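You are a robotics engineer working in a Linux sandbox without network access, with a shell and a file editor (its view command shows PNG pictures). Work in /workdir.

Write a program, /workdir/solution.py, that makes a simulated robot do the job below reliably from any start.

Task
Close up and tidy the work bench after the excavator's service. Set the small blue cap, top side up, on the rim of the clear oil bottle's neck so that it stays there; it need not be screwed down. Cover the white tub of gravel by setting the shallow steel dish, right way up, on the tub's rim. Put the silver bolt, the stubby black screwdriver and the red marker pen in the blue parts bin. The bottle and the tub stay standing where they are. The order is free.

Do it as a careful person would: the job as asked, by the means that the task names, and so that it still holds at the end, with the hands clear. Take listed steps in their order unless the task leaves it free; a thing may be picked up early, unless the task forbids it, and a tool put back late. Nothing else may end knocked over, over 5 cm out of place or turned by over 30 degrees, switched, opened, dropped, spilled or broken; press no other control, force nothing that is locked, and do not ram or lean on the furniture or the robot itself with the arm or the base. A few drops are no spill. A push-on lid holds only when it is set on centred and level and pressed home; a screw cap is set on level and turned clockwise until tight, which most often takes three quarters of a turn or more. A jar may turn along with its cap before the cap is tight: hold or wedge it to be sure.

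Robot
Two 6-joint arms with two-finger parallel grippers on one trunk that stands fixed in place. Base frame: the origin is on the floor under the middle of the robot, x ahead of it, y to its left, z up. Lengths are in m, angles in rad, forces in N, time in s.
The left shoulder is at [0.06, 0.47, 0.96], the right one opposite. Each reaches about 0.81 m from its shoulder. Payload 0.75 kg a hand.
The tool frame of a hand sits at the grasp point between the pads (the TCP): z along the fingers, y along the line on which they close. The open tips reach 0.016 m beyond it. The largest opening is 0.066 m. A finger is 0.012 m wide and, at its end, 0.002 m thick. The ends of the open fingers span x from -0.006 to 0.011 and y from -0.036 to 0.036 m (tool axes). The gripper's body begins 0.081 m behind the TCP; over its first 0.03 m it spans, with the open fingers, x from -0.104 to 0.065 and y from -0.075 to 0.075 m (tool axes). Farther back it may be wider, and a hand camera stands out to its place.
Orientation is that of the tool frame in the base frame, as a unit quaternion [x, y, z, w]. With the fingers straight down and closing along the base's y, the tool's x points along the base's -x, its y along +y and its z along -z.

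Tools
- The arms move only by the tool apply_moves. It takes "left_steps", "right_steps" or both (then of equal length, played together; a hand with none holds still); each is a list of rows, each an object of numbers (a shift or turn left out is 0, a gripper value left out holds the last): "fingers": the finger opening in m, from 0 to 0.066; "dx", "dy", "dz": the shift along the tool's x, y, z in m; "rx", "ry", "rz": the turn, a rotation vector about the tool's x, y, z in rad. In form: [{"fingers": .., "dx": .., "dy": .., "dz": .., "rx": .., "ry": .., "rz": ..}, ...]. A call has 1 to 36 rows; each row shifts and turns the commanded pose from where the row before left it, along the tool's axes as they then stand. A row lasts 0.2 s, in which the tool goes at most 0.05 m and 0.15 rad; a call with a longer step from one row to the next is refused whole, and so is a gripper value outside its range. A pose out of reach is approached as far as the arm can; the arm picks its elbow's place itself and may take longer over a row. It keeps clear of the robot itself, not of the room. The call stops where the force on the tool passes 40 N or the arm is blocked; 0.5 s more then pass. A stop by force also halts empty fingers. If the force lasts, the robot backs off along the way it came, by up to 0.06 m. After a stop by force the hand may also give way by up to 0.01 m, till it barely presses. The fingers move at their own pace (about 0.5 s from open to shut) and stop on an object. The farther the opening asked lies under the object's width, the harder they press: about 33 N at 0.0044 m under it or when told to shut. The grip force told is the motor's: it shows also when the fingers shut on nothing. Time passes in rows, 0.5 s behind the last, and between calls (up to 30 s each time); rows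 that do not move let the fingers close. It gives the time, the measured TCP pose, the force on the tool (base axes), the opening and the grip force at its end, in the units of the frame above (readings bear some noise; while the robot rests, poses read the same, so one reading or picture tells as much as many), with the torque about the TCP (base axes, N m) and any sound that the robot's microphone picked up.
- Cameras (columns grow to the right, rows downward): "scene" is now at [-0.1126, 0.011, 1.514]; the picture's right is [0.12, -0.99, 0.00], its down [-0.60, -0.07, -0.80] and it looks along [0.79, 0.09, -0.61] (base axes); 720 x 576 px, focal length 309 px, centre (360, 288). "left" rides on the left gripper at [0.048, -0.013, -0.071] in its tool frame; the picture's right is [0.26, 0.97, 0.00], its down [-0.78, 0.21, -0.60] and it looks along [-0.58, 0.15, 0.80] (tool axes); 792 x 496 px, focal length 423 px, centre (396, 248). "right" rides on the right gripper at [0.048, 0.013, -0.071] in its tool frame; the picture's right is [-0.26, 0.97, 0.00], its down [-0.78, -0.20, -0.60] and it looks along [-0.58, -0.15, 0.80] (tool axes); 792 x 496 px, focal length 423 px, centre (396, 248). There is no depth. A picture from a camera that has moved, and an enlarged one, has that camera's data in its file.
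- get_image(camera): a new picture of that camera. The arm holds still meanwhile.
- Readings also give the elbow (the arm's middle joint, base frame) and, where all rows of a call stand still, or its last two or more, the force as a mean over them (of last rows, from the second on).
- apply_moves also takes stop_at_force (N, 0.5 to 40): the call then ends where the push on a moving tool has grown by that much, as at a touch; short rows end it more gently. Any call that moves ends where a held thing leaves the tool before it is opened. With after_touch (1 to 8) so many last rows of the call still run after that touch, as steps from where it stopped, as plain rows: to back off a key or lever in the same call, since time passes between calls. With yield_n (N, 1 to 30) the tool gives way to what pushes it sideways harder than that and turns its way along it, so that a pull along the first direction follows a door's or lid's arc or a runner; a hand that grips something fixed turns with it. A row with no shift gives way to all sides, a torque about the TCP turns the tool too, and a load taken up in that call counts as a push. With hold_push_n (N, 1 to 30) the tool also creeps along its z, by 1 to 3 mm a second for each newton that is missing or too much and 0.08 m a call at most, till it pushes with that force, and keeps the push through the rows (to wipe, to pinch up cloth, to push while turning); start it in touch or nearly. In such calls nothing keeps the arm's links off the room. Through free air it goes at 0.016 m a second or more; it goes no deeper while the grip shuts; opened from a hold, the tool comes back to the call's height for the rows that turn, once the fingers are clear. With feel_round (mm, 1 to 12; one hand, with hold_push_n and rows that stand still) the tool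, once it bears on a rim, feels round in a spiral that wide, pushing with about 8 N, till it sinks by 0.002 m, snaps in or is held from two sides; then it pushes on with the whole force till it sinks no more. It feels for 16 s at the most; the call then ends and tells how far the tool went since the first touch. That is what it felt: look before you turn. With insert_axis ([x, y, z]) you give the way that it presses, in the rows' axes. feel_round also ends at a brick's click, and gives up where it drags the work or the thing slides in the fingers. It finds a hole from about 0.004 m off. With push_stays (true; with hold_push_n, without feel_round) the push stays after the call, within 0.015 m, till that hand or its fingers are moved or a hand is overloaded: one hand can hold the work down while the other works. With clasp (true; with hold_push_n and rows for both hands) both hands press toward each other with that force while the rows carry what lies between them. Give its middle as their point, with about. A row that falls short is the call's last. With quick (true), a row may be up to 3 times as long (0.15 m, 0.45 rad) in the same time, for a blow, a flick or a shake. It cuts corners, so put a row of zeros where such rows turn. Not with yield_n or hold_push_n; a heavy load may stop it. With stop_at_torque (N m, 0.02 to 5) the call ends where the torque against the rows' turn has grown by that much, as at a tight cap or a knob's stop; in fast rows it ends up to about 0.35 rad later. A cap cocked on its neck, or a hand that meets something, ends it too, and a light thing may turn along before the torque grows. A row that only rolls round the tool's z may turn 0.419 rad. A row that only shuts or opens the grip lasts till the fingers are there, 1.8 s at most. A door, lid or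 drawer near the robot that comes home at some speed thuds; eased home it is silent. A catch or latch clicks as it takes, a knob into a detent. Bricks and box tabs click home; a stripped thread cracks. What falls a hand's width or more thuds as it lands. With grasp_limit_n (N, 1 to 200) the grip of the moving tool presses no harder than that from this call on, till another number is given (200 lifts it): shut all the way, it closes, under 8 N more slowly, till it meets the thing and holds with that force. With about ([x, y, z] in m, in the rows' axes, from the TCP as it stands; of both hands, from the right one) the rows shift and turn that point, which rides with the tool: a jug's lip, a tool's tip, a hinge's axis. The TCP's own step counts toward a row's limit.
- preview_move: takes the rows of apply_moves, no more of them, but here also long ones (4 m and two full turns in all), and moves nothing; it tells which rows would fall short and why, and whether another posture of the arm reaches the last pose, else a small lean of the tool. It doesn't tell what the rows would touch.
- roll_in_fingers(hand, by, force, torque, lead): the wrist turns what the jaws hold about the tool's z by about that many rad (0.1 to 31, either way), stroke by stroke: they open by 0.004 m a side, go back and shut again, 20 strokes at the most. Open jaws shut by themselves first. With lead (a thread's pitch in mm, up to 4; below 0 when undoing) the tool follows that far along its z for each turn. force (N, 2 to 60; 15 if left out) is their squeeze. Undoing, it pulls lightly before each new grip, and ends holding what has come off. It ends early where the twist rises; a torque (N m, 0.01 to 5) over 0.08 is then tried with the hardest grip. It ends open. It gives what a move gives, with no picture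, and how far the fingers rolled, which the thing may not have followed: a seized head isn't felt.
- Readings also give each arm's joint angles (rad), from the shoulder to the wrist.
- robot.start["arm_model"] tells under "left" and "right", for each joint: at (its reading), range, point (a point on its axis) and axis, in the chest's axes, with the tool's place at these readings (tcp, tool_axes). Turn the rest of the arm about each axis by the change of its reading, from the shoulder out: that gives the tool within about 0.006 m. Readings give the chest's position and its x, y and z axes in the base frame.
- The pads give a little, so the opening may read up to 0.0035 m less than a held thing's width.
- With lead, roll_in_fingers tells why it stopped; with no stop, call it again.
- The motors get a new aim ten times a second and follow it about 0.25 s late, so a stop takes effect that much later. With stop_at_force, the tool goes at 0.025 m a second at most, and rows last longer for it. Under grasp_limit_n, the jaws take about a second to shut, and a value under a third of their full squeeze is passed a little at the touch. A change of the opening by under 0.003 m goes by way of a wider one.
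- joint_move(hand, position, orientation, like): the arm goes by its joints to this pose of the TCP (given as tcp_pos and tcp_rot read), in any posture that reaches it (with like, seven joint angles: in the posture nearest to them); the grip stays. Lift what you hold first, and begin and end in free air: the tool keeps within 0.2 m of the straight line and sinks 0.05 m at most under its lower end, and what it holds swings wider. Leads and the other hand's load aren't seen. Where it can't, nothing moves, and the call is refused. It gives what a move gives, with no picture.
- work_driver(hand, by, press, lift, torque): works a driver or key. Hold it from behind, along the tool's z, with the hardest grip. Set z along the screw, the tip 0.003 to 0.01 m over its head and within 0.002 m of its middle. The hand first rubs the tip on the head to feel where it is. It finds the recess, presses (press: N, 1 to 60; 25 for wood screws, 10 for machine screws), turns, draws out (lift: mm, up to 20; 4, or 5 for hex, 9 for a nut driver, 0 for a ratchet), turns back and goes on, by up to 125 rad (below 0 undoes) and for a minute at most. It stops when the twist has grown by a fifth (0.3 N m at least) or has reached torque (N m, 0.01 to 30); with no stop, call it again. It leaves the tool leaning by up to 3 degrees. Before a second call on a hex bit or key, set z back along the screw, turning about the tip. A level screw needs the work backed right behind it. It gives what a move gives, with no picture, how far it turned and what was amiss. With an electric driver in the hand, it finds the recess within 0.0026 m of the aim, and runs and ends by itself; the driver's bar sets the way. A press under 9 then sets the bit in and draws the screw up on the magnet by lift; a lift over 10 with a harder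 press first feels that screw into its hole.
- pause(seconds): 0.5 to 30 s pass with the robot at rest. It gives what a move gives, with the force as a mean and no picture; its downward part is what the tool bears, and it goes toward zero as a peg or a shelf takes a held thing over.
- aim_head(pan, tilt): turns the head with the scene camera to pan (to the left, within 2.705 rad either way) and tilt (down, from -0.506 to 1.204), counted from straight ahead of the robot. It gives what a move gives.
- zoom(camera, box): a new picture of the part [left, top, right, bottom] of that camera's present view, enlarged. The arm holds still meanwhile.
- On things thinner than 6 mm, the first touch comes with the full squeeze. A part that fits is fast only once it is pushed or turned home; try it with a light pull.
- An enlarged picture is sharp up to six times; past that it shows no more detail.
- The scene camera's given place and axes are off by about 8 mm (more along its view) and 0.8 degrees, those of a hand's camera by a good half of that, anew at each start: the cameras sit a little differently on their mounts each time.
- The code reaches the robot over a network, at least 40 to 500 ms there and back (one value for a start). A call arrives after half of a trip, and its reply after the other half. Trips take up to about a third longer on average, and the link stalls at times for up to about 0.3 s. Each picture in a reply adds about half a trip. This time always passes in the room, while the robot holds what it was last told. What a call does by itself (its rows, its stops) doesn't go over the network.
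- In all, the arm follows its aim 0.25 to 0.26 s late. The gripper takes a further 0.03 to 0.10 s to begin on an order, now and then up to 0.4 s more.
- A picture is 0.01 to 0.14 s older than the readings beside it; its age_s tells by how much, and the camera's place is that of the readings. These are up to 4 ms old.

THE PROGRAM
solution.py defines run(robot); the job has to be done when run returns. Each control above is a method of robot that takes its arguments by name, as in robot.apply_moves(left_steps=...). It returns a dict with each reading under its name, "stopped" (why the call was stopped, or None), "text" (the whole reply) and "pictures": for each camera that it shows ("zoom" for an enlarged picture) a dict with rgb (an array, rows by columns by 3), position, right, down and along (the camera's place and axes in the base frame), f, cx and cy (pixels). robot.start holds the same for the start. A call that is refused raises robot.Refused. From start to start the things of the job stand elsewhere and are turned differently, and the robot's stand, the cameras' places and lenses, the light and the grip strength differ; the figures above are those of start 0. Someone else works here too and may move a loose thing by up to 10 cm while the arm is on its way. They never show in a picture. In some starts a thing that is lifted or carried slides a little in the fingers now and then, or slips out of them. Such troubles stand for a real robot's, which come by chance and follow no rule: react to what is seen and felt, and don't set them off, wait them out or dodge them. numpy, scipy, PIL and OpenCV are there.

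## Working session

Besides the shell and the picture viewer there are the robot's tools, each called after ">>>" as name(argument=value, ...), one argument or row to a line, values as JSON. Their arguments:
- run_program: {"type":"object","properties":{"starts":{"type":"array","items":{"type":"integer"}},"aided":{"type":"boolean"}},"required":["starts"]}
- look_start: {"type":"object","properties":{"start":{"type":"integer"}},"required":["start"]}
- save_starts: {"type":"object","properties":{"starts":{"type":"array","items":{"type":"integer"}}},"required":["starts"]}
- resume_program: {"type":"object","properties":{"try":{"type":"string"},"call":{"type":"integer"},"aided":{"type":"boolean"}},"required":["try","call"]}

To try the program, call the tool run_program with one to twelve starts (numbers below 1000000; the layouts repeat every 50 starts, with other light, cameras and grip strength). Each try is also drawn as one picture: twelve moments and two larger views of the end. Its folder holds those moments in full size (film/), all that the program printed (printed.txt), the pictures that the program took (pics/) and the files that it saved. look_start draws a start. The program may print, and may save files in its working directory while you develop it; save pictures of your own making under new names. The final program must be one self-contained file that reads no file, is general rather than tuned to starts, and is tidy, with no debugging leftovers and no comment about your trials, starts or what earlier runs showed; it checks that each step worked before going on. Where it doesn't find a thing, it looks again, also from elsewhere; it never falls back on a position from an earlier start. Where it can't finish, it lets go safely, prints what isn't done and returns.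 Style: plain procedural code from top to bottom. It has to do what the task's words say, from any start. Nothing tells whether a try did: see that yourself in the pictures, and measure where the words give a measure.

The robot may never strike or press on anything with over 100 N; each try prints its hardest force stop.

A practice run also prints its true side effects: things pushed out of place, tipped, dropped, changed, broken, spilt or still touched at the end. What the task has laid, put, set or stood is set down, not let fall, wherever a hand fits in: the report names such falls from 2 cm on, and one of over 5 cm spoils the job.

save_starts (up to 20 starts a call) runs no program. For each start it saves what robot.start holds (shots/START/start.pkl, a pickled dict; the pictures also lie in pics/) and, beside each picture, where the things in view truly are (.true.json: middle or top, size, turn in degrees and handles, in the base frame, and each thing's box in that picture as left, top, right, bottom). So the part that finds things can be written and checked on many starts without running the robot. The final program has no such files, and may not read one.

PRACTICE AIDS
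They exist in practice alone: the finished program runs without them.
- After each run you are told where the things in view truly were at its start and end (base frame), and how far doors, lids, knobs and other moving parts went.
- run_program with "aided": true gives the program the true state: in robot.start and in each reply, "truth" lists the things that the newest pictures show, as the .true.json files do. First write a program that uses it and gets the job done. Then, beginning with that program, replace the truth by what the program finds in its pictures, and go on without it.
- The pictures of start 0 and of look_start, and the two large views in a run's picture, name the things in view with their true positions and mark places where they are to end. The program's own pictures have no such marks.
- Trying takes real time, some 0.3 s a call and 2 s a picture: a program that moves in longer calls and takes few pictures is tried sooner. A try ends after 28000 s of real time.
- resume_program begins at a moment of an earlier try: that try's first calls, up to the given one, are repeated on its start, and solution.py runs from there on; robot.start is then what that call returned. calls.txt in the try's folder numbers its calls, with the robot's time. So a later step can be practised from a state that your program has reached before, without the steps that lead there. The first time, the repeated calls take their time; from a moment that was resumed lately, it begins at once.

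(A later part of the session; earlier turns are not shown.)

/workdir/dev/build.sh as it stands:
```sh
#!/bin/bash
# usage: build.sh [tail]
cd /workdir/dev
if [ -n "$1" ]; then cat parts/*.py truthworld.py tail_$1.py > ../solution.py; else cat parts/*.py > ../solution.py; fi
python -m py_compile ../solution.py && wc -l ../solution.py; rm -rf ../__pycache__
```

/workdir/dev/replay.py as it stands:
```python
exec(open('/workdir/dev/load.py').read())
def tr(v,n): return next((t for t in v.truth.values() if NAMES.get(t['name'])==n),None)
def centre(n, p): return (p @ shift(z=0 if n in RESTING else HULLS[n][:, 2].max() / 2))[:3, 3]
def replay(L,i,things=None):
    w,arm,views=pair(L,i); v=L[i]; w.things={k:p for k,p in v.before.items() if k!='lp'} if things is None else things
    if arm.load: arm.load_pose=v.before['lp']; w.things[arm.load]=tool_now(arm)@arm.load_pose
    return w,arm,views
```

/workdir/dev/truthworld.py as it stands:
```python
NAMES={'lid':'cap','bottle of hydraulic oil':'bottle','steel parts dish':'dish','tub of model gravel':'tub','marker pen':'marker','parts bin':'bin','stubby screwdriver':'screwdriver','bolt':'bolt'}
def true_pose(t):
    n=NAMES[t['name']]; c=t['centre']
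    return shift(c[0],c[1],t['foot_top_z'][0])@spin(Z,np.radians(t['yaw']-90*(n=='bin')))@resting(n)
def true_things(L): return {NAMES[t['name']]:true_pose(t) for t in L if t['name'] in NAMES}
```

```bash
cd /workdir/dev; cat parts/55_track.py parts/60_plan.py
```

```text
# ---------------------------------------------------------------- keeping track of the things
# world.things holds the last known poses; world.lost names the things that are no longer there.

# How far a held thing may have shifted and turned, as shares of the usual, and by how much better that has to fit.
SLIDES = {"dish": [(0.3, 0.3, 0.005), (1.0, 1.0, 0.02), (2.0, 2.0, 0.05)],
          "cap": [(0.3, 0.15, 0.02), (1.3, 0.15, 0.05), (1.3, 1.3, 0.2)]}


def in_bin(world, name):
    pose = world.things[name]
    held = any(arm.load == name for arm in world.arms.values())
    return name != "bin" and not held and pose[2, 3] < BENCH + BIN_HEIGHT and over_bin(world, pose)


def seat_of(world, base):
    return shift(*world.things[base][:3, 3]) @ shift(z=SEAT_HEIGHT[base])


def bases_under(world, name):
    return [base for base in SEAT_HEIGHT if base in world.things
            and length(world.things[name][:3, 3] - seat_of(world, base)[:3, 3]) < 0.04]


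def is_done(world, name):
    base = GOALS[name]
    if name in world.lost or base not in world.things:
        return False
    if base == "bin":
        return in_bin(world, name)
    pose = world.things[name]
    aside, above, tilt = SEAT_TOLERANCE[name]
    offset = pose[:3, 3] - seat_of(world, base)[:3, 3]
    return length(offset[:2]) < aside and abs(offset[Z]) < above and pose[2, Z] > np.cos(tilt)


def settle_on(world, name, pose):
    """Take a thing's new pose; what is in the bin goes with it."""
    if name == "bin" and name in world.things:
        for other in [other for other in GOALS if other in world.things and in_bin(world, other)]:
            world.things[other] = pose @ np.linalg.inv(world.things[name]) @ world.things[other]
    world.things[name] = pose
    world.lost.discard(name)


def best_guess(world, name, views, poses):
    """The best of these rough poses after refining them, and its merit."""
    marks = np.array([merit(world, name, views, pose) for pose in poses]).reshape(-1, 2)
    ratings = marks[:, 0] / np.maximum(marks[:, 1], 0.5)
    poses = [slide(world, name, views, pose, LOOKS[name].grain)
             for pose, rating in zip(poses, ratings) if rating > ratings.max() - 0.2]
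    return max(((pose, merit(world, name, views, pose)[0]) for pose in poses),
               key=lambda pair: pair[1], default=(np.eye(4), -np.inf))


def search(world, name, views, least=0.15):
    """Look for a thing all over the bench, in one view after the other, and check it against all."""
    for view in views:
        pose, mark = best_guess(world, name, views, guesses(world, name, view, (0.5, 0.0), 1.0))
        if mark > least:
            settle_on(world, name, pose)
            return


def best_of(world, name, views, options):
    """Of pairs of a pose and a handicap, the pose that fits best after its handicap."""
    return max(options, key=lambda option: merit(world, name, views, option[0])[0] - option[1])[0]


def track(world, name, views, closely):
    """Check that a thing is still in its place, or else follow it to a place near by."""
    pose = world.things[name]
    mark, share = merit(world, name, views, pose)
    if not closely and (share < 0.45 or mark > 0.1 * share or in_bin(world, name)):
        return
    if share > 0.2:
        options = [(pose, 0), (slide(world, name, views, pose, 0.001), 0.015),
                   (slide(world, name, views, pose, 0.7 * LOOKS[name].grain), 0.08)]
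        if name in GOALS and bases_under(world, name):
            spread = [0.003, 0.003, 0.004, 0.1, 0.1, 0]
            options += [(refine(world, name, views, shift(z=rise) @ pose, spread), 0.08) for rise in (0, 0.007)]
        pose = best_of(world, name, views, options)
        mark, share = merit(world, name, views, pose)
    stowed = name in GOALS and GOALS[name] == "bin" and is_done(world, name)
    nearby = [guess for view in views for guess in guesses(world, name, view, pose[:2, 3], 0.125)]
    other, other_mark = best_guess(world, name, views, nearby)
    if other_mark > max(mark + 0.15, 0.25 if stowed and not over_bin(world, other) else 0.08):
        settle_on(world, name, other)
    elif mark > (0.08 if name in world.lost else -0.15 * share):
        settle_on(world, name, pose)
    elif mark < -0.1 - 0.8 * PASS_MARK[name] * share and not stowed:
        world.lost.add(name)


def track_load(world, arm, views):
    """Measure how the held thing lies in the fingers; it may have shifted or swung."""
    name, tool = arm.load, tool_now(arm)
    pivot = np.linalg.inv(arm.load_pose) @ shift(x=PAD_MIDDLE, z=0.008)
    pose = tool @ arm.load_pose
    spread = np.array([0.003, 0.001, 0.002, 0.05, 0.08, 0.05] if name == "dish" else [0.003, 0.001, 0.002, 0.015, 0.08, 0.02])
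    options = [(refine(world, name, views, pose, spread * np.repeat([shifted, turned], 3), pivot=pivot), handicap)
               for shifted, turned, handicap in SLIDES.get(name, [(0.3, 0.3, 0.02), (1.3, 1.3, 0.09)])]
    if name in ("marker", "bolt") and merit(world, name, views, pose)[0] < -0.05:
        slides, swings = lattice(np.linspace(-0.012, 0.012, 7), np.linspace(-2.5, 2.5, 61)).reshape(-1, 2).T
        swung = pose @ pivot @ spin(Y, swings) @ np.linalg.inv(pivot) @ shift(x=slides)
        best = swung[score(name, windows(world, views, name, pose, 0.12, 0.003), swung).argmax()]
        pivot = np.linalg.inv(best) @ tool @ shift(x=PAD_MIDDLE, z=0.008)
        options.append((refine(world, name, views, best, spread, pivot=pivot), 0.25))
    world.things[name] = best_of(world, name, views, [(pose, 0)] + options)
    arm.load_pose = np.linalg.inv(tool) @ world.things[name]


def look(world, arm, name):
    """Picture a thing from the hand and from the head, and bring all that is in sight up to date."""
    hand = hand_view(world, arm)
    register(world, hand, 8)
    if arm.load:
        world.things[arm.load] = tool_now(arm) @ arm.load_pose
    points = np.vstack([widened(carried(world.things[name], HULLS[name]), 0.11),
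                        widened(tool_now(arm)[None, :3, 3], 0.06)])
    views = [scene_close_up(world, points), hand]
    if arm.load:
        track_load(world, arm, views)
    for other in LOOKS:
        if other in world.things and other != arm.load and (other == name or other not in world.lost):
            track(world, other, views, other == name)
    if name in world.lost:
        raise Setback(f"the {name} is not where it was expected")
    if name == "bottle" and bases_under(world, "cap") and merit(world, name, [hand], world.things[name])[1] > 0.33:
        # With cap and neck in one picture, the errors of the camera's place drop out.
        world.things[name] = refine(world, name, [hand], world.things[name], [0.001] * 3 + [0] * 3,
                                    (0.0008, 0.0005, 0.0003))


# ---------------------------------------------------------------- planning
# Grips and ways of setting down are each described by a few values in -1..1, which are then
# searched for the least strain.

def way_to_grip(width, room, depth, bite, span, pitch, roll, twist=np.eye(4), handicap=0.0):
    """A grip by the width between the pads, the free room at each pad, how far the tips may and should go
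    below the line of contact, the range of places along the thing, and the largest pitch and roll.

    With a twist, the fingers come at an angle to the thing and turn it into line as they shut."""
    return SimpleNamespace(width=width, room=room, depth=depth, bite=bite, span=span, pitch=pitch, roll=roll,
                           twist=twist, handicap=handicap)


SKEWS = spin(Z, np.array([0.6, -0.6]))
GRIPS = {"cap": [way_to_grip(0.034, 0.008, 0.007, 0.007, (-4, 4), 0.85, 0.0)],
         "dish": [way_to_grip(0.004, 0.011, 0.012, 0.012, (-4, 4), 0.75, 0.0),
                  way_to_grip(0.004, 0.015, 0.012, 0.012, (-4, 4), 0.75, 0.0, spin(X, -0.4), 2.0)],
         "marker": [way_to_grip(0.017, 0.006, 0.0075, 0.0075, (-0.045, 0.045), 0.8, 0.45)],
         "screwdriver": [way_to_grip(0.035, 0.005, 0.014, 0.012, (-0.034, -0.024), 0.8, 0.55)]
         + [way_to_grip(0.035, 0.013, 0.014, 0.012, (-0.03, -0.024), 0.8, 0.55, skew, 3.0) for skew in SKEWS],
         "bolt": [way_to_grip(0.0095, 0.005, 0.006, 0.006, (-0.008, 0.004), 0.8, 0.4),
                  way_to_grip(0.016, 0.005, 0.0075, 0.0075, (-0.026, -0.024), 0.8, 0.4, handicap=1.0),
                  way_to_grip(0.058, 0.004, 0.0055, 0.0055, None, 0.8, 0.0, handicap=0.5)]
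         + [way_to_grip(0.0095, 0.011, 0.006, 0.006, (-0.004, 0.004), 0.8, 0.4, skew, 2.0) for skew in SKEWS],
         "bin": [way_to_grip(0.003, 0.011, 0.009, 0.009, (-0.149, 0.149), 0.8, 0.1)]}
BACK_OFF = 0.028
BIN_DRAW = 0.036
# Random values are raised to these powers, so that most first guesses are nearly level and low.
BIAS = np.array([1, 1, 3, 1, 1, 1, 1, 3, 3, 3])


def open_gap(grip):
    return min(grip.width + 2 * grip.room, FULL_GAP)


def grip_pose(name, grip, values):
    """From four values: the open tool's pose in the thing's frame, the thing's pose in the shut tool, and strains."""
    low, high = grip.span or (0, 0)
    place = low + (high - low) * (values[:, 0] + 1) / 2
    pitch, roll = values[:, 1] * grip.pitch, values[:, 2] * grip.roll
    if name == "cap":
        contact = spin(Z, place) @ shift(z=0.01)
    elif name == "dish":
        contact = spin(Z, place) @ shift(y=DISH_RADIUS - 0.002, z=DISH_HEIGHT) @ spin(X, -DISH_FLARE) @ shift(z=-0.011)
    elif name == "bin":
        wall = np.round(place / 0.1)
        across = np.where(wall == 0, *BIN_HALF) - 0.002
        contact = spin(Z, (wall + 1) * np.pi / 2) @ shift(0.8 * (place - 0.1 * wall), across, BIN_HEIGHT - 0.006)
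    else:
        contact = shift(x=place) @ spin(Y, -np.arcsin(resting(name)[0, 2])) @ spin(Z, 0.0 if grip.span else np.pi / 2)
    bite = (grip.depth - (open_gap(grip) / 2 + 0.002) * np.abs(np.sin(roll))) / np.cos(roll)
    beyond = (np.minimum(bite, grip.bite) - 0.006 * np.abs(np.sin(pitch))) / np.cos(pitch)
    tool = (spin(X, roll) @ spin(Y, pitch) @ DOWN @ spin(Z, np.pi * (values[:, 3] > 0))
            @ shift(x=-PAD_MIDDLE, z=beyond - TIP))
    terms = [np.maximum(1 - (bite - 0.002) / (min(grip.depth, 0.009) - 0.002), 0), 0.5 * np.abs(values[:, 1]),
             np.abs(place) / 0.07 * (name == "marker")]
    return contact @ grip.twist @ tool, np.linalg.inv(contact @ tool), np.stack(terms, -1)


def backed_off(tool, distance=BACK_OFF):
    """The tool pose drawn back as nearly upward as open fingers can go past what lies between them."""
    upward = np.array([0, 0, 1]) - tool[..., :3, Y] * tool[..., 2:3, Y]
    return shift(*np.moveaxis(upward * distance / length(upward)[..., None], -1, 0)) @ tool


def visit_strains(world, arm, name, grip, tools, held=None, ignore=()):
    """The strains of being at these tool poses with open fingers, and of backing off from there.

    Backing off need not be exact, so it may take more reach, the more so once the thing is in hand."""
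    terms = strains(world, arm, tools, open_gap(grip), None if held is None else name, held, (name, *ignore))
    leaving = strains(world, arm, backed_off(tools), open_gap(grip), ignore=(name, *ignore))
    terms[:, :4] = np.maximum(terms[:, :4], leaving - [0.4 if arm.load else 0.1, 0, 0, 0])
    sideways = ramp((tools @ arm.mount)[:, 2, Z], -0.7, 0.2)
    return np.c_[terms, sideways]


def tipped_onto(name, grip, held, pose, floor, values):
    """A pose tipped and rolled by two values and brought down until the thing or a finger touches the floor."""
    pose = pose @ spin(Y, 0.6 * values[:, 0]) @ spin(X, 0.9 * values[:, 1])
    points = carried(pose, HULLS[name]), carried(pose @ np.linalg.inv(held), hand_points(open_gap(grip)))
    return shift(z=floor - np.hstack(points)[..., Z].min(-1)) @ pose


def fall_strains(world, name, pose):
    fall = np.maximum(pose[:, 2, 3] - laid_down(world, name, pose)[:, 2, 3], 0)
    return [np.sqrt(fall / 0.038)] * 5 + [ramp(fall, 0.011, 0.019)] * 2 + [np.maximum(fall / 0.02 - 0.9, 0)]


def set_down_pose(world, arm, name, grip, held, site, values):
    """The thing's pose when it is let go at a site, and the strains of that, from six values."""
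    turned = spin(Z, 1.2 * np.pi * values[:, 0])
    if site in SEAT_HEIGHT:
        pose, terms = seat_of(world, site) @ turned, []
    elif site == "bench":
        area = world.free_area
        places = (area.min_bound + area.max_bound + values[:, 1:3] * (area.max_bound - area.min_bound)) / 2
        pose = shift(*places.T, BENCH) @ turned @ resting(name)
        outside = carried(pose, HULLS[name])[..., :2] @ area.equations[:, :2].T + area.equations[:, 2]
        terms = [np.maximum(1 + outside.max((1, 2)) / 0.01, 0), 2.0 * over_bin(world, pose)]
        if name in RESTING:
            pose = tipped_onto(name, grip, held, pose, BENCH, values[:, 3:5] * [1, 0.3])
            terms += fall_strains(world, name, pose)
    else:
        pose = world.things["bin"] @ shift(*(values[:, 1:3] * (BIN_HALF - 0.02)).T) @ turned
        floor = BENCH + BIN_FLOOR + 0.002 + 0.04 * np.abs(values[:, 5])
        pose = tipped_onto(name, grip, held, pose, floor, values[:, 3:5])
        room = room_to_lie(world, name, laid_down(world, name, pose))
        terms = fall_strains(world, name, pose) + [ramp(-room, -0.008, 0.004)] * 4
    ignore = [site] if site in SEAT_HEIGHT else []
    return pose, np.column_stack([visit_strains(world, arm, name, grip, pose @ np.linalg.inv(held), held, ignore), *terms])


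def optimise(terms_of, values, random, rounds, crowd=100):
    """Differential evolution from these first values; gives the best values, their cost and worst strain."""
    costs = cost_of(terms_of(values))
    best = np.argsort(costs)[:crowd]
    values, costs = values[best], costs[best]
    for _ in range(rounds):
        leader = values[np.argsort(costs)[random.integers(crowd // 5, size=crowd)]]
        a, b = values[random.integers(crowd, size=(2, crowd))]
        trial = values + random.uniform(0.2, 0.9, (crowd, 1)) * (leader - values + a - b)
        trial = np.where(random.random(values.shape) < 0.85, np.clip(trial, -1, 1), values)
        trial_costs = cost_of(terms_of(trial))
        better = trial_costs < costs
        values[better], costs[better] = trial[better], trial_costs[better]
    best = values[[costs.argmin()]]
    return best, costs.min(), terms_of(best).max()


def scattered(world, values, count):
    return np.clip(values + world.random.normal(0, 0.03, (count, values.size)) * (np.arange(count) > 0)[:, None], -1, 1)


def easiest_grip(world, arm, name, grip, poses):
    """The tool's pose in the thing's frame that is easiest with the thing in all these poses, and its worst strain."""
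    def terms_of(values):
        tool, _, terms = grip_pose(name, grip, values)
        visits = [visit_strains(world, arm, name, grip, pose @ tool, ignore=bases_under(world, name)) for pose in poses]
        return np.hstack([terms, *visits])

    values, _, worst = optimise(terms_of, world.random.uniform(-1, 1, (600, 4)), world.random, 20)
    return grip_pose(name, grip, values)[0][0], worst


def plan_legs(world, name, legs):
    """The first leg of the easiest way to move a thing by these legs, each an arm, a grip and a site."""
    def terms_of(values):
        pose, terms = world.things[name], []
        for (arm, grip, site), part in zip(legs, np.split(values, len(legs), 1)):
            tool, held, grip_terms = grip_pose(name, grip, part[:, :4])
            terms += [grip_terms, visit_strains(world, arm, name, grip, pose @ tool, ignore=bases_under(world, name))]
            pose, end_terms = set_down_pose(world, arm, name, grip, held, site, part[:, 4:])
            pose, terms = laid_down(world, name, pose), terms + [end_terms]
        return np.hstack(terms)

    first = world.random.uniform(-1, 1, (1500, 10 * len(legs))) ** np.tile(BIAS, len(legs))
    if len(legs) == 1 and name in world.second_legs:
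        first[:30] = scattered(world, world.second_legs[name], 30)
    values, cost, worst = optimise(terms_of, first, world.random, 70 * len(legs))
    arm, grip, site = legs[0]
    tool, held, _ = grip_pose(name, grip, values[:, :4])
    cost += grip.handicap + 2 * (len(legs) - 1) + 3 * world.failures.count((name, legs[-1][0].hand))
    return SimpleNamespace(name=name, legs=legs, arm=arm, grip=grip, site=site, tool=tool[0], held=held[0],
                           ending=values[:, 4:10], rest=values[:, 10:], cost=cost,
                           worst=worst, limit=max(worst, 1.03) + 0.12, terms=terms_of(values)[0])


def plan_move(world, name, limit):
    """A plan that takes a thing to its goal or, if that is too hard, to a better place on the bench."""
    goal, plans = GOALS[name], []
    finishers = [arm for arm in world.arms.values() if length(world.things[goal][:2, 3] - SHOULDER[arm.hand][:2]) < 0.84]
    for grip, by_bench in product(GRIPS[name], (False, True)):
        starters = [arm for arm in world.arms.values()
                    if easiest_grip(world, arm, name, grip, [world.things[name]])[1] < limit + 0.05]
        for first, last in product(starters, finishers):
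            if by_bench:
                plans.append(plan_legs(world, name, [(first, grip, "bench"), (last, GRIPS[name][0], goal)]))
            elif first is last:
                plans += [plan_legs(world, name, [(first, grip, goal)]) for _ in range(2)]
        if any(plan.worst < 1.03 and plan.cost < 5 + grip.handicap for plan in plans):
            break
    else:
        plans += [plan_legs(world, name, plan.legs) for plan in sorted(plans, key=lambda plan: plan.cost)[:3] * 2]
    world.tried = plans
    best = min((plan for plan in plans if plan.worst < limit), key=lambda plan: plan.cost, default=None)
    if best and best.site == "bench":
        world.second_legs[name] = best.rest
    return best


def plan_draw(world, name, limit):
    """A plan that draws the bin a little toward the nearer arm, if this thing can then be put in it."""
    start, grip = world.things["bin"], GRIPS["bin"][0]
    arm = world.arms[min(HANDS, key=lambda hand: length(start[:3, 3] - SHOULDER[hand]))]
    toward = SHOULDER[arm.hand] - start[:3, 3]
    headings = np.arctan2(toward[Y], toward[X]) + np.array([0, 0.4, -0.4, 0.8, -0.8])
    draws = shift(BIN_DRAW * np.cos(headings), BIN_DRAW * np.sin(headings))
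    around = [other for other in world.things if other != "bin" and not in_bin(world, other)]
    points = np.vstack([carried(world.things[other], HULLS[other]) for other in around])
    others = [other for other in world.things if other != "bin"]
    free = clearance(world, carried(np.linalg.inv(draws), points), others, np.zeros(len(draws), bool)) > 0.008
    if not free.any():
        return None
    draw = draws[free][0]
    imagined = SimpleNamespace(**{**vars(world), "things": dict(world.things), "second_legs": {}})
    settle_on(imagined, "bin", draw @ start)
    tool, worst = easiest_grip(world, arm, "bin", grip, [start, draw @ start])
    if worst > limit or not plan_move(imagined, name, limit):
        return None
    return SimpleNamespace(name="bin", arm=arm, grip=grip, site="bench", tool=tool, draw=draw, limit=limit + 0.12)


def adapt_ending(world, plan):
    """Plan the setting down anew for how things lie now, keeping near the old plan if that can be."""
    arm, old = plan.arm, plan.ending

    def terms_of(values):
        terms = set_down_pose(world, arm, plan.name, plan.grip, arm.load_pose, plan.site, values)[1]
        return np.c_[terms, np.minimum(np.abs(values - old) / 0.15, 1) * 0.7]

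    plan.ending, _, worst = optimise(terms_of, scattered(world, old, 200), world.random, 15)
    if worst > plan.limit - 0.05:
        plan.ending, _, worst = optimise(terms_of, world.random.uniform(-1, 1, (1500, 6)) ** BIAS[4:], world.random, 60)
    if worst > plan.limit:
        raise Setback(f"the {plan.name} cannot be set down there with this grip")
    return set_down_pose(world, arm, plan.name, plan.grip, arm.load_pose, plan.site, plan.ending)[0][0]
```

```bash
cd /workdir/dev; cat parts/70_move.py parts/80_job.py; cat tail_log.py; cat find2.py; cat brief.sh
```

```text
# ---------------------------------------------------------------- getting about

PARK = np.array([0.0, -0.14, 1.39, 0.0, 1.9, 0.0])
MIRROR = {"left": np.ones(6), "right": np.array([-1, 1, 1, -1, 1, -1])}
# Postures of the left arm, all high above the things, that show the bench from many sides.
SURVEY = np.array([PARK,
                   [-0.1, 0.38, 0.8, -0.8, 1.92, -0.63],
                   [-0.5, 0.24, 1.03, 0.55, 1.35, -2.5],
                   [-0.78, -0.38, 1.62, 0.32, 1.42, 0.12],
                   [-0.95, 0.38, 0.8, 0.8, 2.04, 1.98],
                   [-0.5, 0.27, 0.99, -0.35, 1.22, 2.15],
                   [0.05, 0.05, 1.3, -0.6, 1.35, 2.75]])
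CLIMB_STEP = 0.014
SIDESTEPS = lattice(*[(0, -1, 1)] * 5).reshape(-1, 5)


def lowest_point(arm, tool):
    points = hand_points(arm.gap)
    if arm.load:
        points = np.vstack([points, carried(arm.load_pose, HULLS[arm.load])])
    return carried(tool, points)[..., Z].min(-1)


def climb(world, arm, poses, level, ignore):
    """Extend a list of tool poses upward to this level, leaning and sidestepping where that helps."""
    turns = nudge(np.c_[np.zeros((len(SIDESTEPS), 3)), 0.07 * SIDESTEPS[:, 2:]])
    while lowest_point(arm, poses[-1]) < level and len(poses) < 30:
        options = turns @ poses[-1]
        options[:, :3, 3] = poses[-1][:3, 3] + np.c_[0.008 * SIDESTEPS[:, :2], np.full(len(SIDESTEPS), CLIMB_STEP)]
        terms = strains(world, arm, options, arm.gap, arm.load, arm.load_pose, ignore, 0.03)
        poses.append(options[np.argmin(cost_of(terms) + 0.03 * np.abs(SIDESTEPS).sum(1))])


def through(arm, poses):
    return [joints for start, end in zip(poses, poses[1:]) for joints in straight(arm, start, end)]


def rise(world, arm, height, ignore=()):
    poses = [tool_now(arm)]
    climb(world, arm, poses, lowest_point(arm, poses[0]) + height, ignore)
    follow(world, arm, through(arm, poses), 0.07)


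def joint_line(start, end):
    return np.linspace(start, end, int(np.abs(end - start).max() / 0.03) + 2)[1:]


def apart(one, other):
    """About how far the parts of the hand are from each other in two tool poses."""
    step = step_between(one, other)
    return length(step[..., :3]) + 0.08 * length(step[..., 3:])


def route(world, arm, goal, ignore=()):
    """Joint readings that lead up from here, across at the lowest safe level and down to the goal."""
    up, down = [tool_now(arm)], [goal]
    lowest = min(max(lowest_point(arm, up[0]), lowest_point(arm, goal)), BENCH + BIN_HEIGHT + 0.04)
    for level in np.arange(lowest - CLIMB_STEP, BENCH + 0.3, CLIMB_STEP):
        climb(world, arm, up, level, ignore)
        climb(world, arm, down, level, ignore)
        across = joint_line(*joints_for(arm, np.array([up[-1], down[-1]])))
        tools = true_tool(arm, across)
        terms = strains(world, arm, tools, arm.gap, arm.load, arm.load_pose, room=0.04)
        floor = np.clip(level - 0.04, BENCH + 0.02, BENCH + 0.15)
        clear = terms[:, 2:].max() < 0.5 and lowest_point(arm, tools).min() > floor
        if clear or apart(up[-1], down[-1]) < 0.03:
            return np.array([*through(arm, up), *across, *through(arm, down[::-1])])
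    raise Setback(f"the {arm.hand} arm has no free way")


def park(world, arm):
    if np.abs(arm.joints - PARK).max() > 0.1:
        follow(world, arm, route(world, arm, true_tool(arm, PARK)), 0.2)


def tour(world, postures):
    """Pictures from both hands in these postures, headed by one of the whole bench from the head."""
    views = []
    for arm in world.arms.values():
        for joints in postures * MIRROR[arm.hand]:
            follow(world, arm, joint_line(arm.joints, joints), 0.22)
            views.append(hand_view(world, arm))
        follow(world, arm, joint_line(arm.joints, PARK), 0.22)
    return [bench_view(world)] + views


def survey(world):
    """Picture the bench from many sides, and calibrate cameras and arms."""
    arms = list(world.arms.values())
    world.robot.aim_head(pan=0.0, tilt=0.76)
    for arm in arms:
        follow(world, arm, joint_line(arm.joints, PARK), 0.2)
        set_fingers(world, arm, FULL_GAP)
    scene, *views = tour(world, SURVEY)
    world.bench_map, world.bench = bench_pattern(scene, MAP_GRID)[0], bench_colour(scene)
    for reach in (45, 6):
        for view in views:
            register(world, view, reach)
        if not all(arm.sightings for arm in arms):
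            raise Setback("the hand cameras could not be matched to the bench")
        calibrate(world, arms, with_scene=True)
    scene.pose = scene_camera(world)
    for view in views:
        view.pose = hand_camera(view.arm, view.joints)
    for arm in arms:
        arm.bench = np.median([bench_colour(view) for view in views if view.arm is arm], 0)
    return [scene] + views


# ---------------------------------------------------------------- the job

# For each kind of site: how high over its end pose a thing is checked and let go, and how exactly.
HEIGHTS = {"bin": (0.004, 0.0, 0.003), "bench": (0.012, 0.0, 0.002), "tub": (0.018, 0.001, 0.002),
           "bottle": (CAP_HOLLOW + 0.012, CAP_HOLLOW, 0.0007)}


def approach(world, arm, name, aim, ignore):
    """Go to the tool pose that aim gives, stopping on the way to look at a thing and to aim anew."""
    halt = BIN_HEIGHT if name == "bin" else 0.08
    for _ in range(10):
        goal = aim()
        if apart(tool_now(arm), goal) < 0.009:
            return
        path = route(world, arm, goal, ignore)
        left = length(true_tool(arm, path)[:, :3, 3] - goal[:3, 3])
        if left.max() > halt + 0.04:
            follow(world, arm, path[:np.flatnonzero(left > halt)[-1] + 1], 0.16)
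        else:
            follow(world, arm, path, 0.07)
            settle(world, arm, goal, 0.004)
        look(world, arm, name)
    raise Setback(f"the {arm.hand} hand does not get to the {name}")


def holds(plan):
    return max(plan.grip.width - 0.007, 0.002) < plan.arm.gap < plan.grip.width + 0.006


def check_grip(plan):
    if not holds(plan):
        raise Setback(f"the {plan.name} is not in the fingers")


def take_hold(world, plan):
    arm, name = plan.arm, plan.name
    under = bases_under(world, name)

    def aim():
        tool = world.things[name] @ plan.tool
        if visit_strains(world, arm, name, plan.grip, tool[None], ignore=under).max() > plan.limit:
            raise Setback(f"the {name} has to be gripped in another way")
        return tool

    set_fingers(world, arm, open_gap(plan.grip))
    approach(world, arm, name, lambda: backed_off(aim()), [name, *under])
    settle(world, arm, backed_off(aim()), 0.003)
    move_straight(world, arm, backed_off(aim(), 0.003))
    look(world, arm, name)
    if apart(tool_now(arm), aim()) > 0.012:
        raise Setback(f"the {name} is not between the fingers")
    settle(world, arm, aim(), 0.0012 if name in ("bolt", "cap") else 0.002)
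    set_fingers(world, arm, 0.0)


def pick_up(world, plan):
    arm, name = plan.arm, plan.name
    take_hold(world, plan)
    check_grip(plan)
    arm.load, arm.load_pose = name, np.linalg.inv(tool_now(arm)) @ world.things[name] @ plan.tool @ plan.held
    move_straight(world, arm, shift(z=0.025) @ tool_now(arm))
    check_grip(plan)


def let_go(world, plan):
    """Open the fingers and take the hand away."""
    arm, name = plan.arm, plan.name
    if arm.load:
        world.things[name] = tool_now(arm) @ arm.load_pose
        bases, flat = bases_under(world, name), laid_down(world, name, world.things[name][None])
        if bases:
            world.things[name] = seat_of(world, bases[0])
        elif room_to_lie(world, name, flat) > -0.002:
            world.things[name] = flat[0]
        if not holds(plan):
            world.lost.add(name)
    set_fingers(world, arm, open_gap(plan.grip))
    arm.load = None
    if lowest_point(arm, tool_now(arm)) < BENCH + 0.21:
        move_straight(world, arm, backed_off(tool_now(arm)))


def line_up(world, arm, tool):
    """Bring the tool exactly over a pose, or a little under it. A picture's data tell its place most finely."""
    for attempt in range(12):
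        move_straight(world, arm, tool)
        hand_view(world, arm)
        miss = (tool_now(arm) - tool)[:3, 3]
        if length(miss[:2]) < 0.0006 + 0.0001 * attempt and -0.005 < miss[Z] < 0.002:
            return
    raise Setback(f"the {arm.hand} hand does not come to rest over its aim")


def set_down(world, plan):
    arm, name = plan.arm, plan.name
    hover, release, within = HEIGHTS[plan.site]

    def aim(height):
        check_grip(plan)
        return shift(z=height) @ adapt_ending(world, plan) @ np.linalg.inv(arm.load_pose)

    watched = name if plan.site == "bench" else plan.site
    look(world, arm, watched)
    approach(world, arm, watched, lambda: aim(hover), [plan.site] * (plan.site in SEAT_HEIGHT))
    if plan.site == "bottle":
        settle(world, arm, aim(release + 0.003), 0.0015)
        look(world, arm, watched)
        line_up(world, arm, aim(release))
    else:
        settle(world, arm, aim(release), within)
    check_grip(plan)
    let_go(world, plan)
    rise(world, arm, 0.025, [name])
    look(world, arm, name)
    if plan.site != "bench" and not is_done(world, name):
        raise Setback(f"the {name} did not stay where it was put")


def draw_bin(world, plan):
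    """Pull the bin along the bench by its rim."""
    arm = plan.arm
    take_hold(world, plan)
    world.bin_drawn = True
    move_straight(world, arm, plan.draw @ tool_now(arm), 0.03)
    settle_on(world, "bin", plan.draw @ world.things["bin"])
    let_go(world, plan)
    rise(world, arm, 0.04, ["bin"])
    look(world, arm, "bin")


def lower_and_let_go(world, plan):
    """The last resort: set the load down on whatever is under it."""
    arm = plan.arm
    lowest = carried(tool_now(arm) @ arm.load_pose, HULLS[plan.name])[:, Z].min()
    drop = min(lowest, lowest_point(arm, tool_now(arm))) - support(world, tool_now(arm)[None, :3, 3])[0]
    attempt(move_straight, world, arm, shift(z=-drop) @ tool_now(arm), 0.03)
    let_go(world, plan)


def attempt(step, *arguments):
    """Take a step; say whether it went through."""
    try:
        step(*arguments)
    except Setback as setback:
        print(f"Setback: {setback}.")
        return False
    return True


def carry_out(world, plan):
    """Move one thing. Whatever happens, the hand ends empty."""
    arm = plan.arm
    for other in world.arms.values():
        if other is not arm:
            park(world, other)
    done = attempt(draw_bin if plan.name == "bin" else pick_up, world, plan)
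    for site in (plan.site, plan.site, "bench", "bench"):
        if arm.load and holds(plan) and site not in world.lost:
            if site != plan.site:
                world.failures.append((plan.name, arm.hand))
            plan.site = site
            if not done:
                attempt(rise, world, arm, 0.02)
            done = attempt(set_down, world, plan)
    if arm.load and holds(plan):
        lower_and_let_go(world, plan)
    elif not done:
        let_go(world, plan)


def take_stock(world):
    """With the arms out of the way, check on every thing and search for those that are not to be seen."""
    for arm in world.arms.values():
        park(world, arm)
        set_fingers(world, arm, FULL_GAP)
    views = [bench_view(world)]
    for name in LOOKS:
        if name not in world.lost:
            track(world, name, views, False)
    doubted = [name for name in LOOKS if name in world.lost or merit(world, name, views, world.things[name])[0] < -0.15]
    for postures in (SURVEY[1::2], SURVEY[::2]):
        if doubted:
            views = tour(world, postures) + views[1:]
        for name in doubted:
            if name in world.things:
                track(world, name, views, True)
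            if name in world.lost or merit(world, name, views, world.things[name])[0] < 0:
                search(world, name, views, 0.15 if name in world.lost else 0.4)
        doubted = [name for name in doubted if name in world.lost]
    for name, view in product(doubted, views):
        if name in world.lost:
            search(world, name, [view], 0.12)


def next_plan(world, tries):
    for limit, (name, base) in product((1.03, 1.3), GOALS.items()):
        if tries[name] < 8 and not is_done(world, name) and not {name, base} & world.lost:
            plan = plan_move(world, name, limit)
            if not plan and base == "bin" and not world.bin_drawn and tries[base] < 3:
                plan = plan_draw(world, name, limit)
            if plan:
                tries[plan.name] += 1
                return plan
    return None


def tidy_bench(world):
    views = survey(world)
    for name in LOOKS:
        search(world, name, views)
    if not world.things:
        raise Setback("none of the things is to be seen")
    world.free_area = ConvexHull(np.vstack([carried(pose, HULLS[name])[:, :2] for name, pose in world.things.items()]))
    tries, sought, checked = dict.fromkeys(LOOKS, 0), set(), False
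    while True:
        plan = None if world.lost - sought else next_plan(world, tries)
        if plan:
            attempt(carry_out, world, plan)
            checked = False
        elif checked:
            return
        else:
            attempt(take_stock, world)
            sought, checked = set(world.lost), True


def run(robot):
    world = SimpleNamespace(robot=robot, arms={hand: new_arm(hand, robot.start) for hand in HANDS},
                            scene_given=None, scene_error=np.zeros(6), things={}, lost=set(LOOKS), second_legs={},
                            failures=[], bin_drawn=False, random=np.random.default_rng(0))
    attempt(tidy_bench, world)
    for name, base in GOALS.items():
        if not is_done(world, name):
            print(f"Not done: the {name} is not {'in' if base == 'bin' else 'on'} the {base}.")

# ======== development tail: logging only
import pickle, time
np.set_printoptions(precision=1, suppress=True, linewidth=200)
LOG = []; TRUTH = {}; FRESH = []; CLOCK = [0.0]; NOTES = open('notes.txt', 'w'); COUNT = [0]; T0 = [0]
def note(*a, loud=False):
    s = f'[{COUNT[0]} t={CLOCK[0]:.0f} c={time.process_time() - T0[0]:.0f}] ' + ' '.join(f'{x:.2f}' if isinstance(x, float) else str(x) for x in a)
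    NOTES.write(s + '\n'); NOTES.flush()
    if loud: _print(s, flush=True)
_print = print
def print(*a): note(*a, loud=True)
class Spy:
    def __init__(s, r): s.r = r; s.start = r.start; s.Refused = r.Refused; s.take(r.start)
    def take(s, rep):
        if rep.get('pictures'):
            FRESH[:] = rep.get('truth', [])
            for t in FRESH: TRUTH[t['name']] = t
        CLOCK[0] = rep.get('time', CLOCK[0])
    def __getattr__(s, k):
        def f(**kw):
            rep = getattr(s.r, k)(**kw); s.take(rep); COUNT[0] += 1
            t = rep.get('text', '')
            if 'sound' in t or 'heard' in t or rep.get('stopped'): note('   TEXT', rep.get('stopped'), [l[:120] for l in t.split('\n') if 'sound' in l or 'heard' in l])
            return rep
        return f
PENDING = []
def keep(world, tag):
    for view, truth, fresh, n in PENDING:
        d = dict(vars(view)); d['rgb'] = cv2.imencode('.png', view.rgb, [cv2.IMWRITE_PNG_COMPRESSION, 1])[1]
        d['arm'] = view.arm and view.arm.hand
        d.update(scene_given=world.scene_given, scene_error=world.scene_error, tag=tag, n=n, truth=truth, fresh=fresh, things=dict(world.things), before=dict(BEFORE), lost=set(world.lost), scene_bench=getattr(world, 'bench', None),
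                 arms={h: dict(joints=view.postures[h][0], gap=view.postures[h][1], load=a.load, load_pose=a.load_pose, error=a.error, mount=a.mount, bench=a.bench) for h, a in world.arms.items()})
        LOG.append(d)
    PENDING.clear()
BEFORE = {}
def wrap(name, after=None, before=None):
    f = globals()[name]
    def g(*a, **k):
        if before: before(*a, **k)
        r = None
        try:
            r = f(*a, **k); return r
        finally:
            if after: after(r, *a, **k)
    globals()[name] = g
def pend(v, *a):
    if v is not None: PENDING.append((v, dict(TRUTH), [t['name'] for t in FRESH], COUNT[0]))
for _n in ('hand_view', 'scene_close_up', 'bench_view'): wrap(_n, pend)
def tr(n):
    return next((t for t in TRUTH.values() if NAMES.get(t['name']) == n), None)
def centre(n, p): return (p @ shift(z=0 if n in RESTING else HULLS[n][:, 2].max() / 2))[:3, 3]
def err(w, n):
    t = tr(n)
    return '' if t is None else f"err {(centre(n, w.things[n]) - t['centre']) * 1000} z {t['centre'][2] * 1000:.0f} tilt {t['tilt']}"
def after_look(r, w, arm, name):
    views = [p[0] for p in PENDING]; keep(w, name)
    s = ''
    for n in dict.fromkeys([name] + [arm.load] * bool(arm.load)):
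        R = [merit(w, n, [v], w.things[n]) for v in views]
        st = step_between(BEFORE[n], w.things[n]) if n != arm.load else step_between(BEFORE['lp'], arm.load_pose)
        s += f' | {n} ' + ' '.join('%.2f/%.1f' % x for x in R) + f' moved {length(st[:3]) * 1000:.1f}mm {np.degrees(length(st[3:])):.0f}d ' + err(w, n)
    for n in w.things:
        if n not in (name, arm.load) and n in BEFORE and apart(BEFORE[n], w.things[n]) > 0.004: s += f' | ALSO {n} {length((BEFORE[n] - w.things[n])[:3, 3]) * 1000:.0f}mm ' + err(w, n)
    note('  look', len(LOG) - 2, 'tcp', (tool_now(arm)[:3, 3] * 1000).round(), 'gap %.1f' % (arm.gap * 1000), s, w.lost or '')
def before_look(w, arm, name): BEFORE.clear(); BEFORE.update(w.things, lp=arm.load_pose)
wrap('look', after_look, before_look)
wrap('survey', lambda r, w: keep(w, 'survey'))
wrap('take_stock', lambda r, w: (keep(w, 'stock'), note('stock', w.lost, {n: bool(is_done(w, n)) for n in GOALS})))
wrap('search', lambda r, w, n, views, *a: note(' search', n, n in w.lost and 'LOST' or '%.2f/%.1f ' % merit(w, n, views, w.things[n]) + err(w, n)))
wrap('plan_move', lambda p, w, n, lim: note('PLAN', n, *((p.arm.hand, p.site, 'g%d' % [g is p.grip for g in GRIPS[n]].index(True), 'cost', float(p.cost), 'worst', float(p.worst), 'lean', np.degrees(np.arccos(-(w.things[n] @ p.tool)[2, 2])).round()) if p else ('NONE', sorted((round(float(q.worst), 2), round(float(q.cost), 1), int(q.terms.argmax())) for q in w.tried)[:4]))))
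wrap('plan_draw', lambda p, w, n, lim: note('DRAW for', n, p and (p.arm.hand, p.draw[:2, 3] * 1000)))
wrap('settle', lambda r, w, arm, tool, *a: note('    settle', step_between(tool, tool_now(arm))[:3] * 1000))
wrap('set_fingers', lambda r, w, arm, gap: note('    fingers', '%.1f -> %.1f' % (gap * 1000, arm.gap * 1000)))
_run = run
def run(robot):
    T0[0] = time.process_time(); t1 = time.time()
    try:
        _run(Spy(robot))
    finally:
        pickle.dump(LOG, open('log.pkl', 'wb')); print('end: real', round(time.time() - t1), 'views', len(LOG))
exec(open('/workdir/dev/replay.py').read())
import os
runs=[os.path.basename(p) for p in sorted(glob.glob('/workdir/runs/'+sys.argv[1]))]
for r in runs[int(sys.argv[2])::2]:
    L=readlog(r); V=[v for v in L if v.tag=='survey']; V=V[-1:]+V[:-1] if V[0].hand else V
    w=rebuild(L,V[0]); w.things={}; w.lost=set(LOOKS); line=r[4:]; E={}
    for v in V[1:]:
        post={h:(a['joints'],a['gap']) for h,a in v.arms.items()}; img(v); v.arm=w.arms[v.hand]; v.postures=post; v.bench=None
    for n in LOOKS:
        search(w,n,V)
        if n in w.lost: line+=f' |{n[:4]} LOST'; continue
        m,s=merit(w,n,V,w.things[n]); t=tr(V[0],n); E[n]=(centre(n,w.things[n])-t['centre'])[:2]*1000 if t else np.full(2,np.nan)
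        line+=f' |{n[:4]} {m/s:.2f} {merit(w,n,V[:1],w.things[n])[0]:5.2f}'
    mid=np.nanmedian(list(E.values()),0); print(line,' err',np.array([length(e-mid) for e in E.values()]).round(0),flush=True)
#!/bin/bash
# brief.sh run from to [width]: notes without the err vectors
sed 's/  */ /g; s/\[ /[/g; s/ \]/]/g; s/ c=[0-9]*//; s/ t=[0-9]*//; s/(the readings.*//; s/the force on the tool passed its limit//; s/; the commanded pose.*//' /workdir/runs/$1/notes.txt | awk -F'[][]' -v a=$2 -v b=$3 '$2+0>=a && $2+0<=b' | cut -c1-${4:-200}
```

```bash
cd /workdir/dev; ./build.sh log; (timeout 550 python find2.py '02[78]_start*' 0 > /tmp/f0.txt 2>&1 &  timeout 550 python find2.py '02[78]_start*' 1 > /tmp/f1.txt 2>&1; wait); cat /tmp/f0.txt /tmp/f1.txt
```

```text
1673 ../solution.py
start52 |bin 0.20  0.29 |tub 0.33  0.46 |dish 0.17  0.27 |bott 0.13  0.22 |cap 0.28  0.29 |mark 0.25  0.36 |scre 0.18  0.28 |bolt 0.15  0.22  err [0. 0. 1. 1. 0. 3. 1. 0.]
start69 |bin 0.28  0.33 |tub 0.31  0.34 |dish 0.15  0.21 |bott 0.24  0.25 |cap 0.28  0.33 |mark 0.13  0.28 |scre 0.20  0.33 |bolt 0.12  0.26  err [2. 1. 1. 2. 4. 4. 1. 0.]
start78 |bin 0.28  0.18 |tub 0.40  0.47 |dish 0.20  0.28 |bott 0.23  0.24 |cap 0.27  0.35 |mark 0.31  0.32 |scre 0.28  0.29 |bolt 0.26  0.28  err [6. 2. 2. 4. 5. 5. 2. 1.]
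start80 |bin 0.31  0.23 |tub 0.45  0.48 |dish 0.17  0.31 |bott 0.22  0.37 |cap 0.22  0.03 |mark 0.24  0.31 |scre 0.26  0.29 |bolt 0.27  0.31  err [0. 1. 0. 3. 3. 3. 1. 1.]
start85 |bin 0.30  0.19 |tub 0.33  0.47 |dish 0.23  0.27 |bott 0.15  0.21 |cap 0.23  0.35 |mark 0.33  0.22 |scre 0.19  0.26 |bolt 0.13  0.22  err [1. 0. 1. 1. 1. 3. 1. 6.]
start87 |bin 0.28  0.25 |tub 0.42  0.45 |dish 0.24  0.26 |bott 0.31  0.40 |cap 0.25  0.28 |mark 0.33  0.31 |scre 0.20  0.32 |bolt 0.18  0.22  err [2. 1. 1. 2. 2. 3. 0. 1.]
start102 |bin 0.19  0.28 |tub 0.35  0.48 |dish 0.20  0.27 |bott 0.11  0.20 |cap 0.25  0.22 |mark 0.29  0.35 |scre 0.25  0.32 |bolt 0.23  0.28  err [1. 0. 1. 2. 1. 3. 1. 0.]
start133 |bin 0.28  0.35 |tub 0.39  0.48 |dish 0.22  0.31 |bott 0.21  0.19 |cap 0.31  0.35 |mark 0.31  0.33 |scre 0.29  0.31 |bolt 0.24  0.23  err [3. 1. 1. 2. 2. 1. 1. 1.]
start52 |bin 0.21  0.31 |tub 0.36  0.47 |dish 0.18  0.28 |bott 0.15  0.27 |cap 0.28  0.28 |mark 0.21  0.36 |scre 0.20  0.31 |bolt 0.13  0.25  err [1. 0. 0. 2. 0. 3. 1. 0.]
start88 |bin 0.24  0.29 |tub 0.43  0.48 |dish 0.14  0.26 |bott 0.09  0.25 |cap 0.23  0.32 |mark 0.23  0.29 |scre 0.28  0.32 |bolt 0.18  0.21  err [1. 1. 0. 2. 3. 3. 1. 0.]
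start67 |bin 0.25  0.37 |tub 0.44  0.51 |dish 0.22  0.13 |bott 0.21  0.22 |cap 0.26  0.32 |mark 0.26  0.33 |scre 0.22  0.26 |bolt 0.24  0.31  err [1. 0. 1. 2. 2. 2. 1. 1.]
start71 |bin 0.30  0.35 |tub 0.45  0.44 |dish 0.20  0.29 |bott 0.34  0.34 |cap 0.30  0.36 |mark 0.25  0.33 |scre 0.24  0.16 |bolt 0.22  0.25  err [5. 2. 3. 4. 5. 6. 2. 0.]
start79 |bin 0.25  0.31 |tub 0.42  0.49 |dish 0.19  0.28 |bott 0.24  0.34 |cap 0.24  0.03 |mark 0.26  0.29 |scre 0.23  0.29 |bolt 0.30  0.32  err [1. 1. 0. 1. 2. 4. 1. 1.]
start84 |bin 0.29  0.24 |tub 0.38  0.36 |dish 0.22  0.20 |bott 0.13  0.18 |cap 0.24  0.34 |mark 0.23  0.30 |scre 0.26  0.38 |bolt 0.27  0.24  err [1. 0. 1. 1. 1. 2. 0. 0.]
start86 |bin 0.27  0.20 |tub 0.29  0.43 |dish 0.15  0.28 |bott 0.18  0.22 |cap 0.24  0.35 |mark 0.31  0.34 |scre 0.17  0.34 |bolt 0.19  0.30  err [1. 1. 1. 1. 3. 3. 1. 1.]
start88 |bin 0.23  0.27 |tub 0.42  0.46 |dish 0.13  0.27 |bott 0.10  0.27 |cap 0.23  0.34 |mark 0.20  0.27 |scre 0.26  0.30 |bolt 0.17  0.22  err [2. 1. 0. 2. 3. 3. 1. 0.]
start119 |bin 0.31  0.34 |tub 0.41  0.34 |dish 0.26  0.22 |bott 0.27  0.22 |cap 0.24  0.35 |mark 0.31  0.29 |scre 0.24  0.32 |bolt 0.10  0.29  err [2. 0. 1. 2. 3. 3. 1. 1.]
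start138 |bin 0.24  0.29 |tub 0.31  0.46 |dish 0.08  0.26 |bott 0.10  0.32 |cap 0.24  0.34 |mark 0.27  0.29 |scre 0.08  0.23 |bolt 0.26  0.23  err [1. 2. 1. 3. 4. 4. 2. 0.]
start69 |bin 0.30  0.33 |tub 0.33  0.35 |dish 0.14  0.22 |bott 0.25  0.22 |cap 0.28  0.33 |mark 0.13  0.29 |scre 0.22  0.33 |bolt 0.08  0.10  err [2. 1. 0. 2. 4. 4. 2. 7.]
start89 |bin 0.30  0.21 |tub 0.40  0.40 |dish 0.23  0.30 |bott 0.13  0.27 |cap 0.29  0.00 |mark 0.27  0.08 |scre 0.22  0.26 |bolt 0.28  0.19  err [1. 0. 0. 2. 2. 3. 1. 0.]
```

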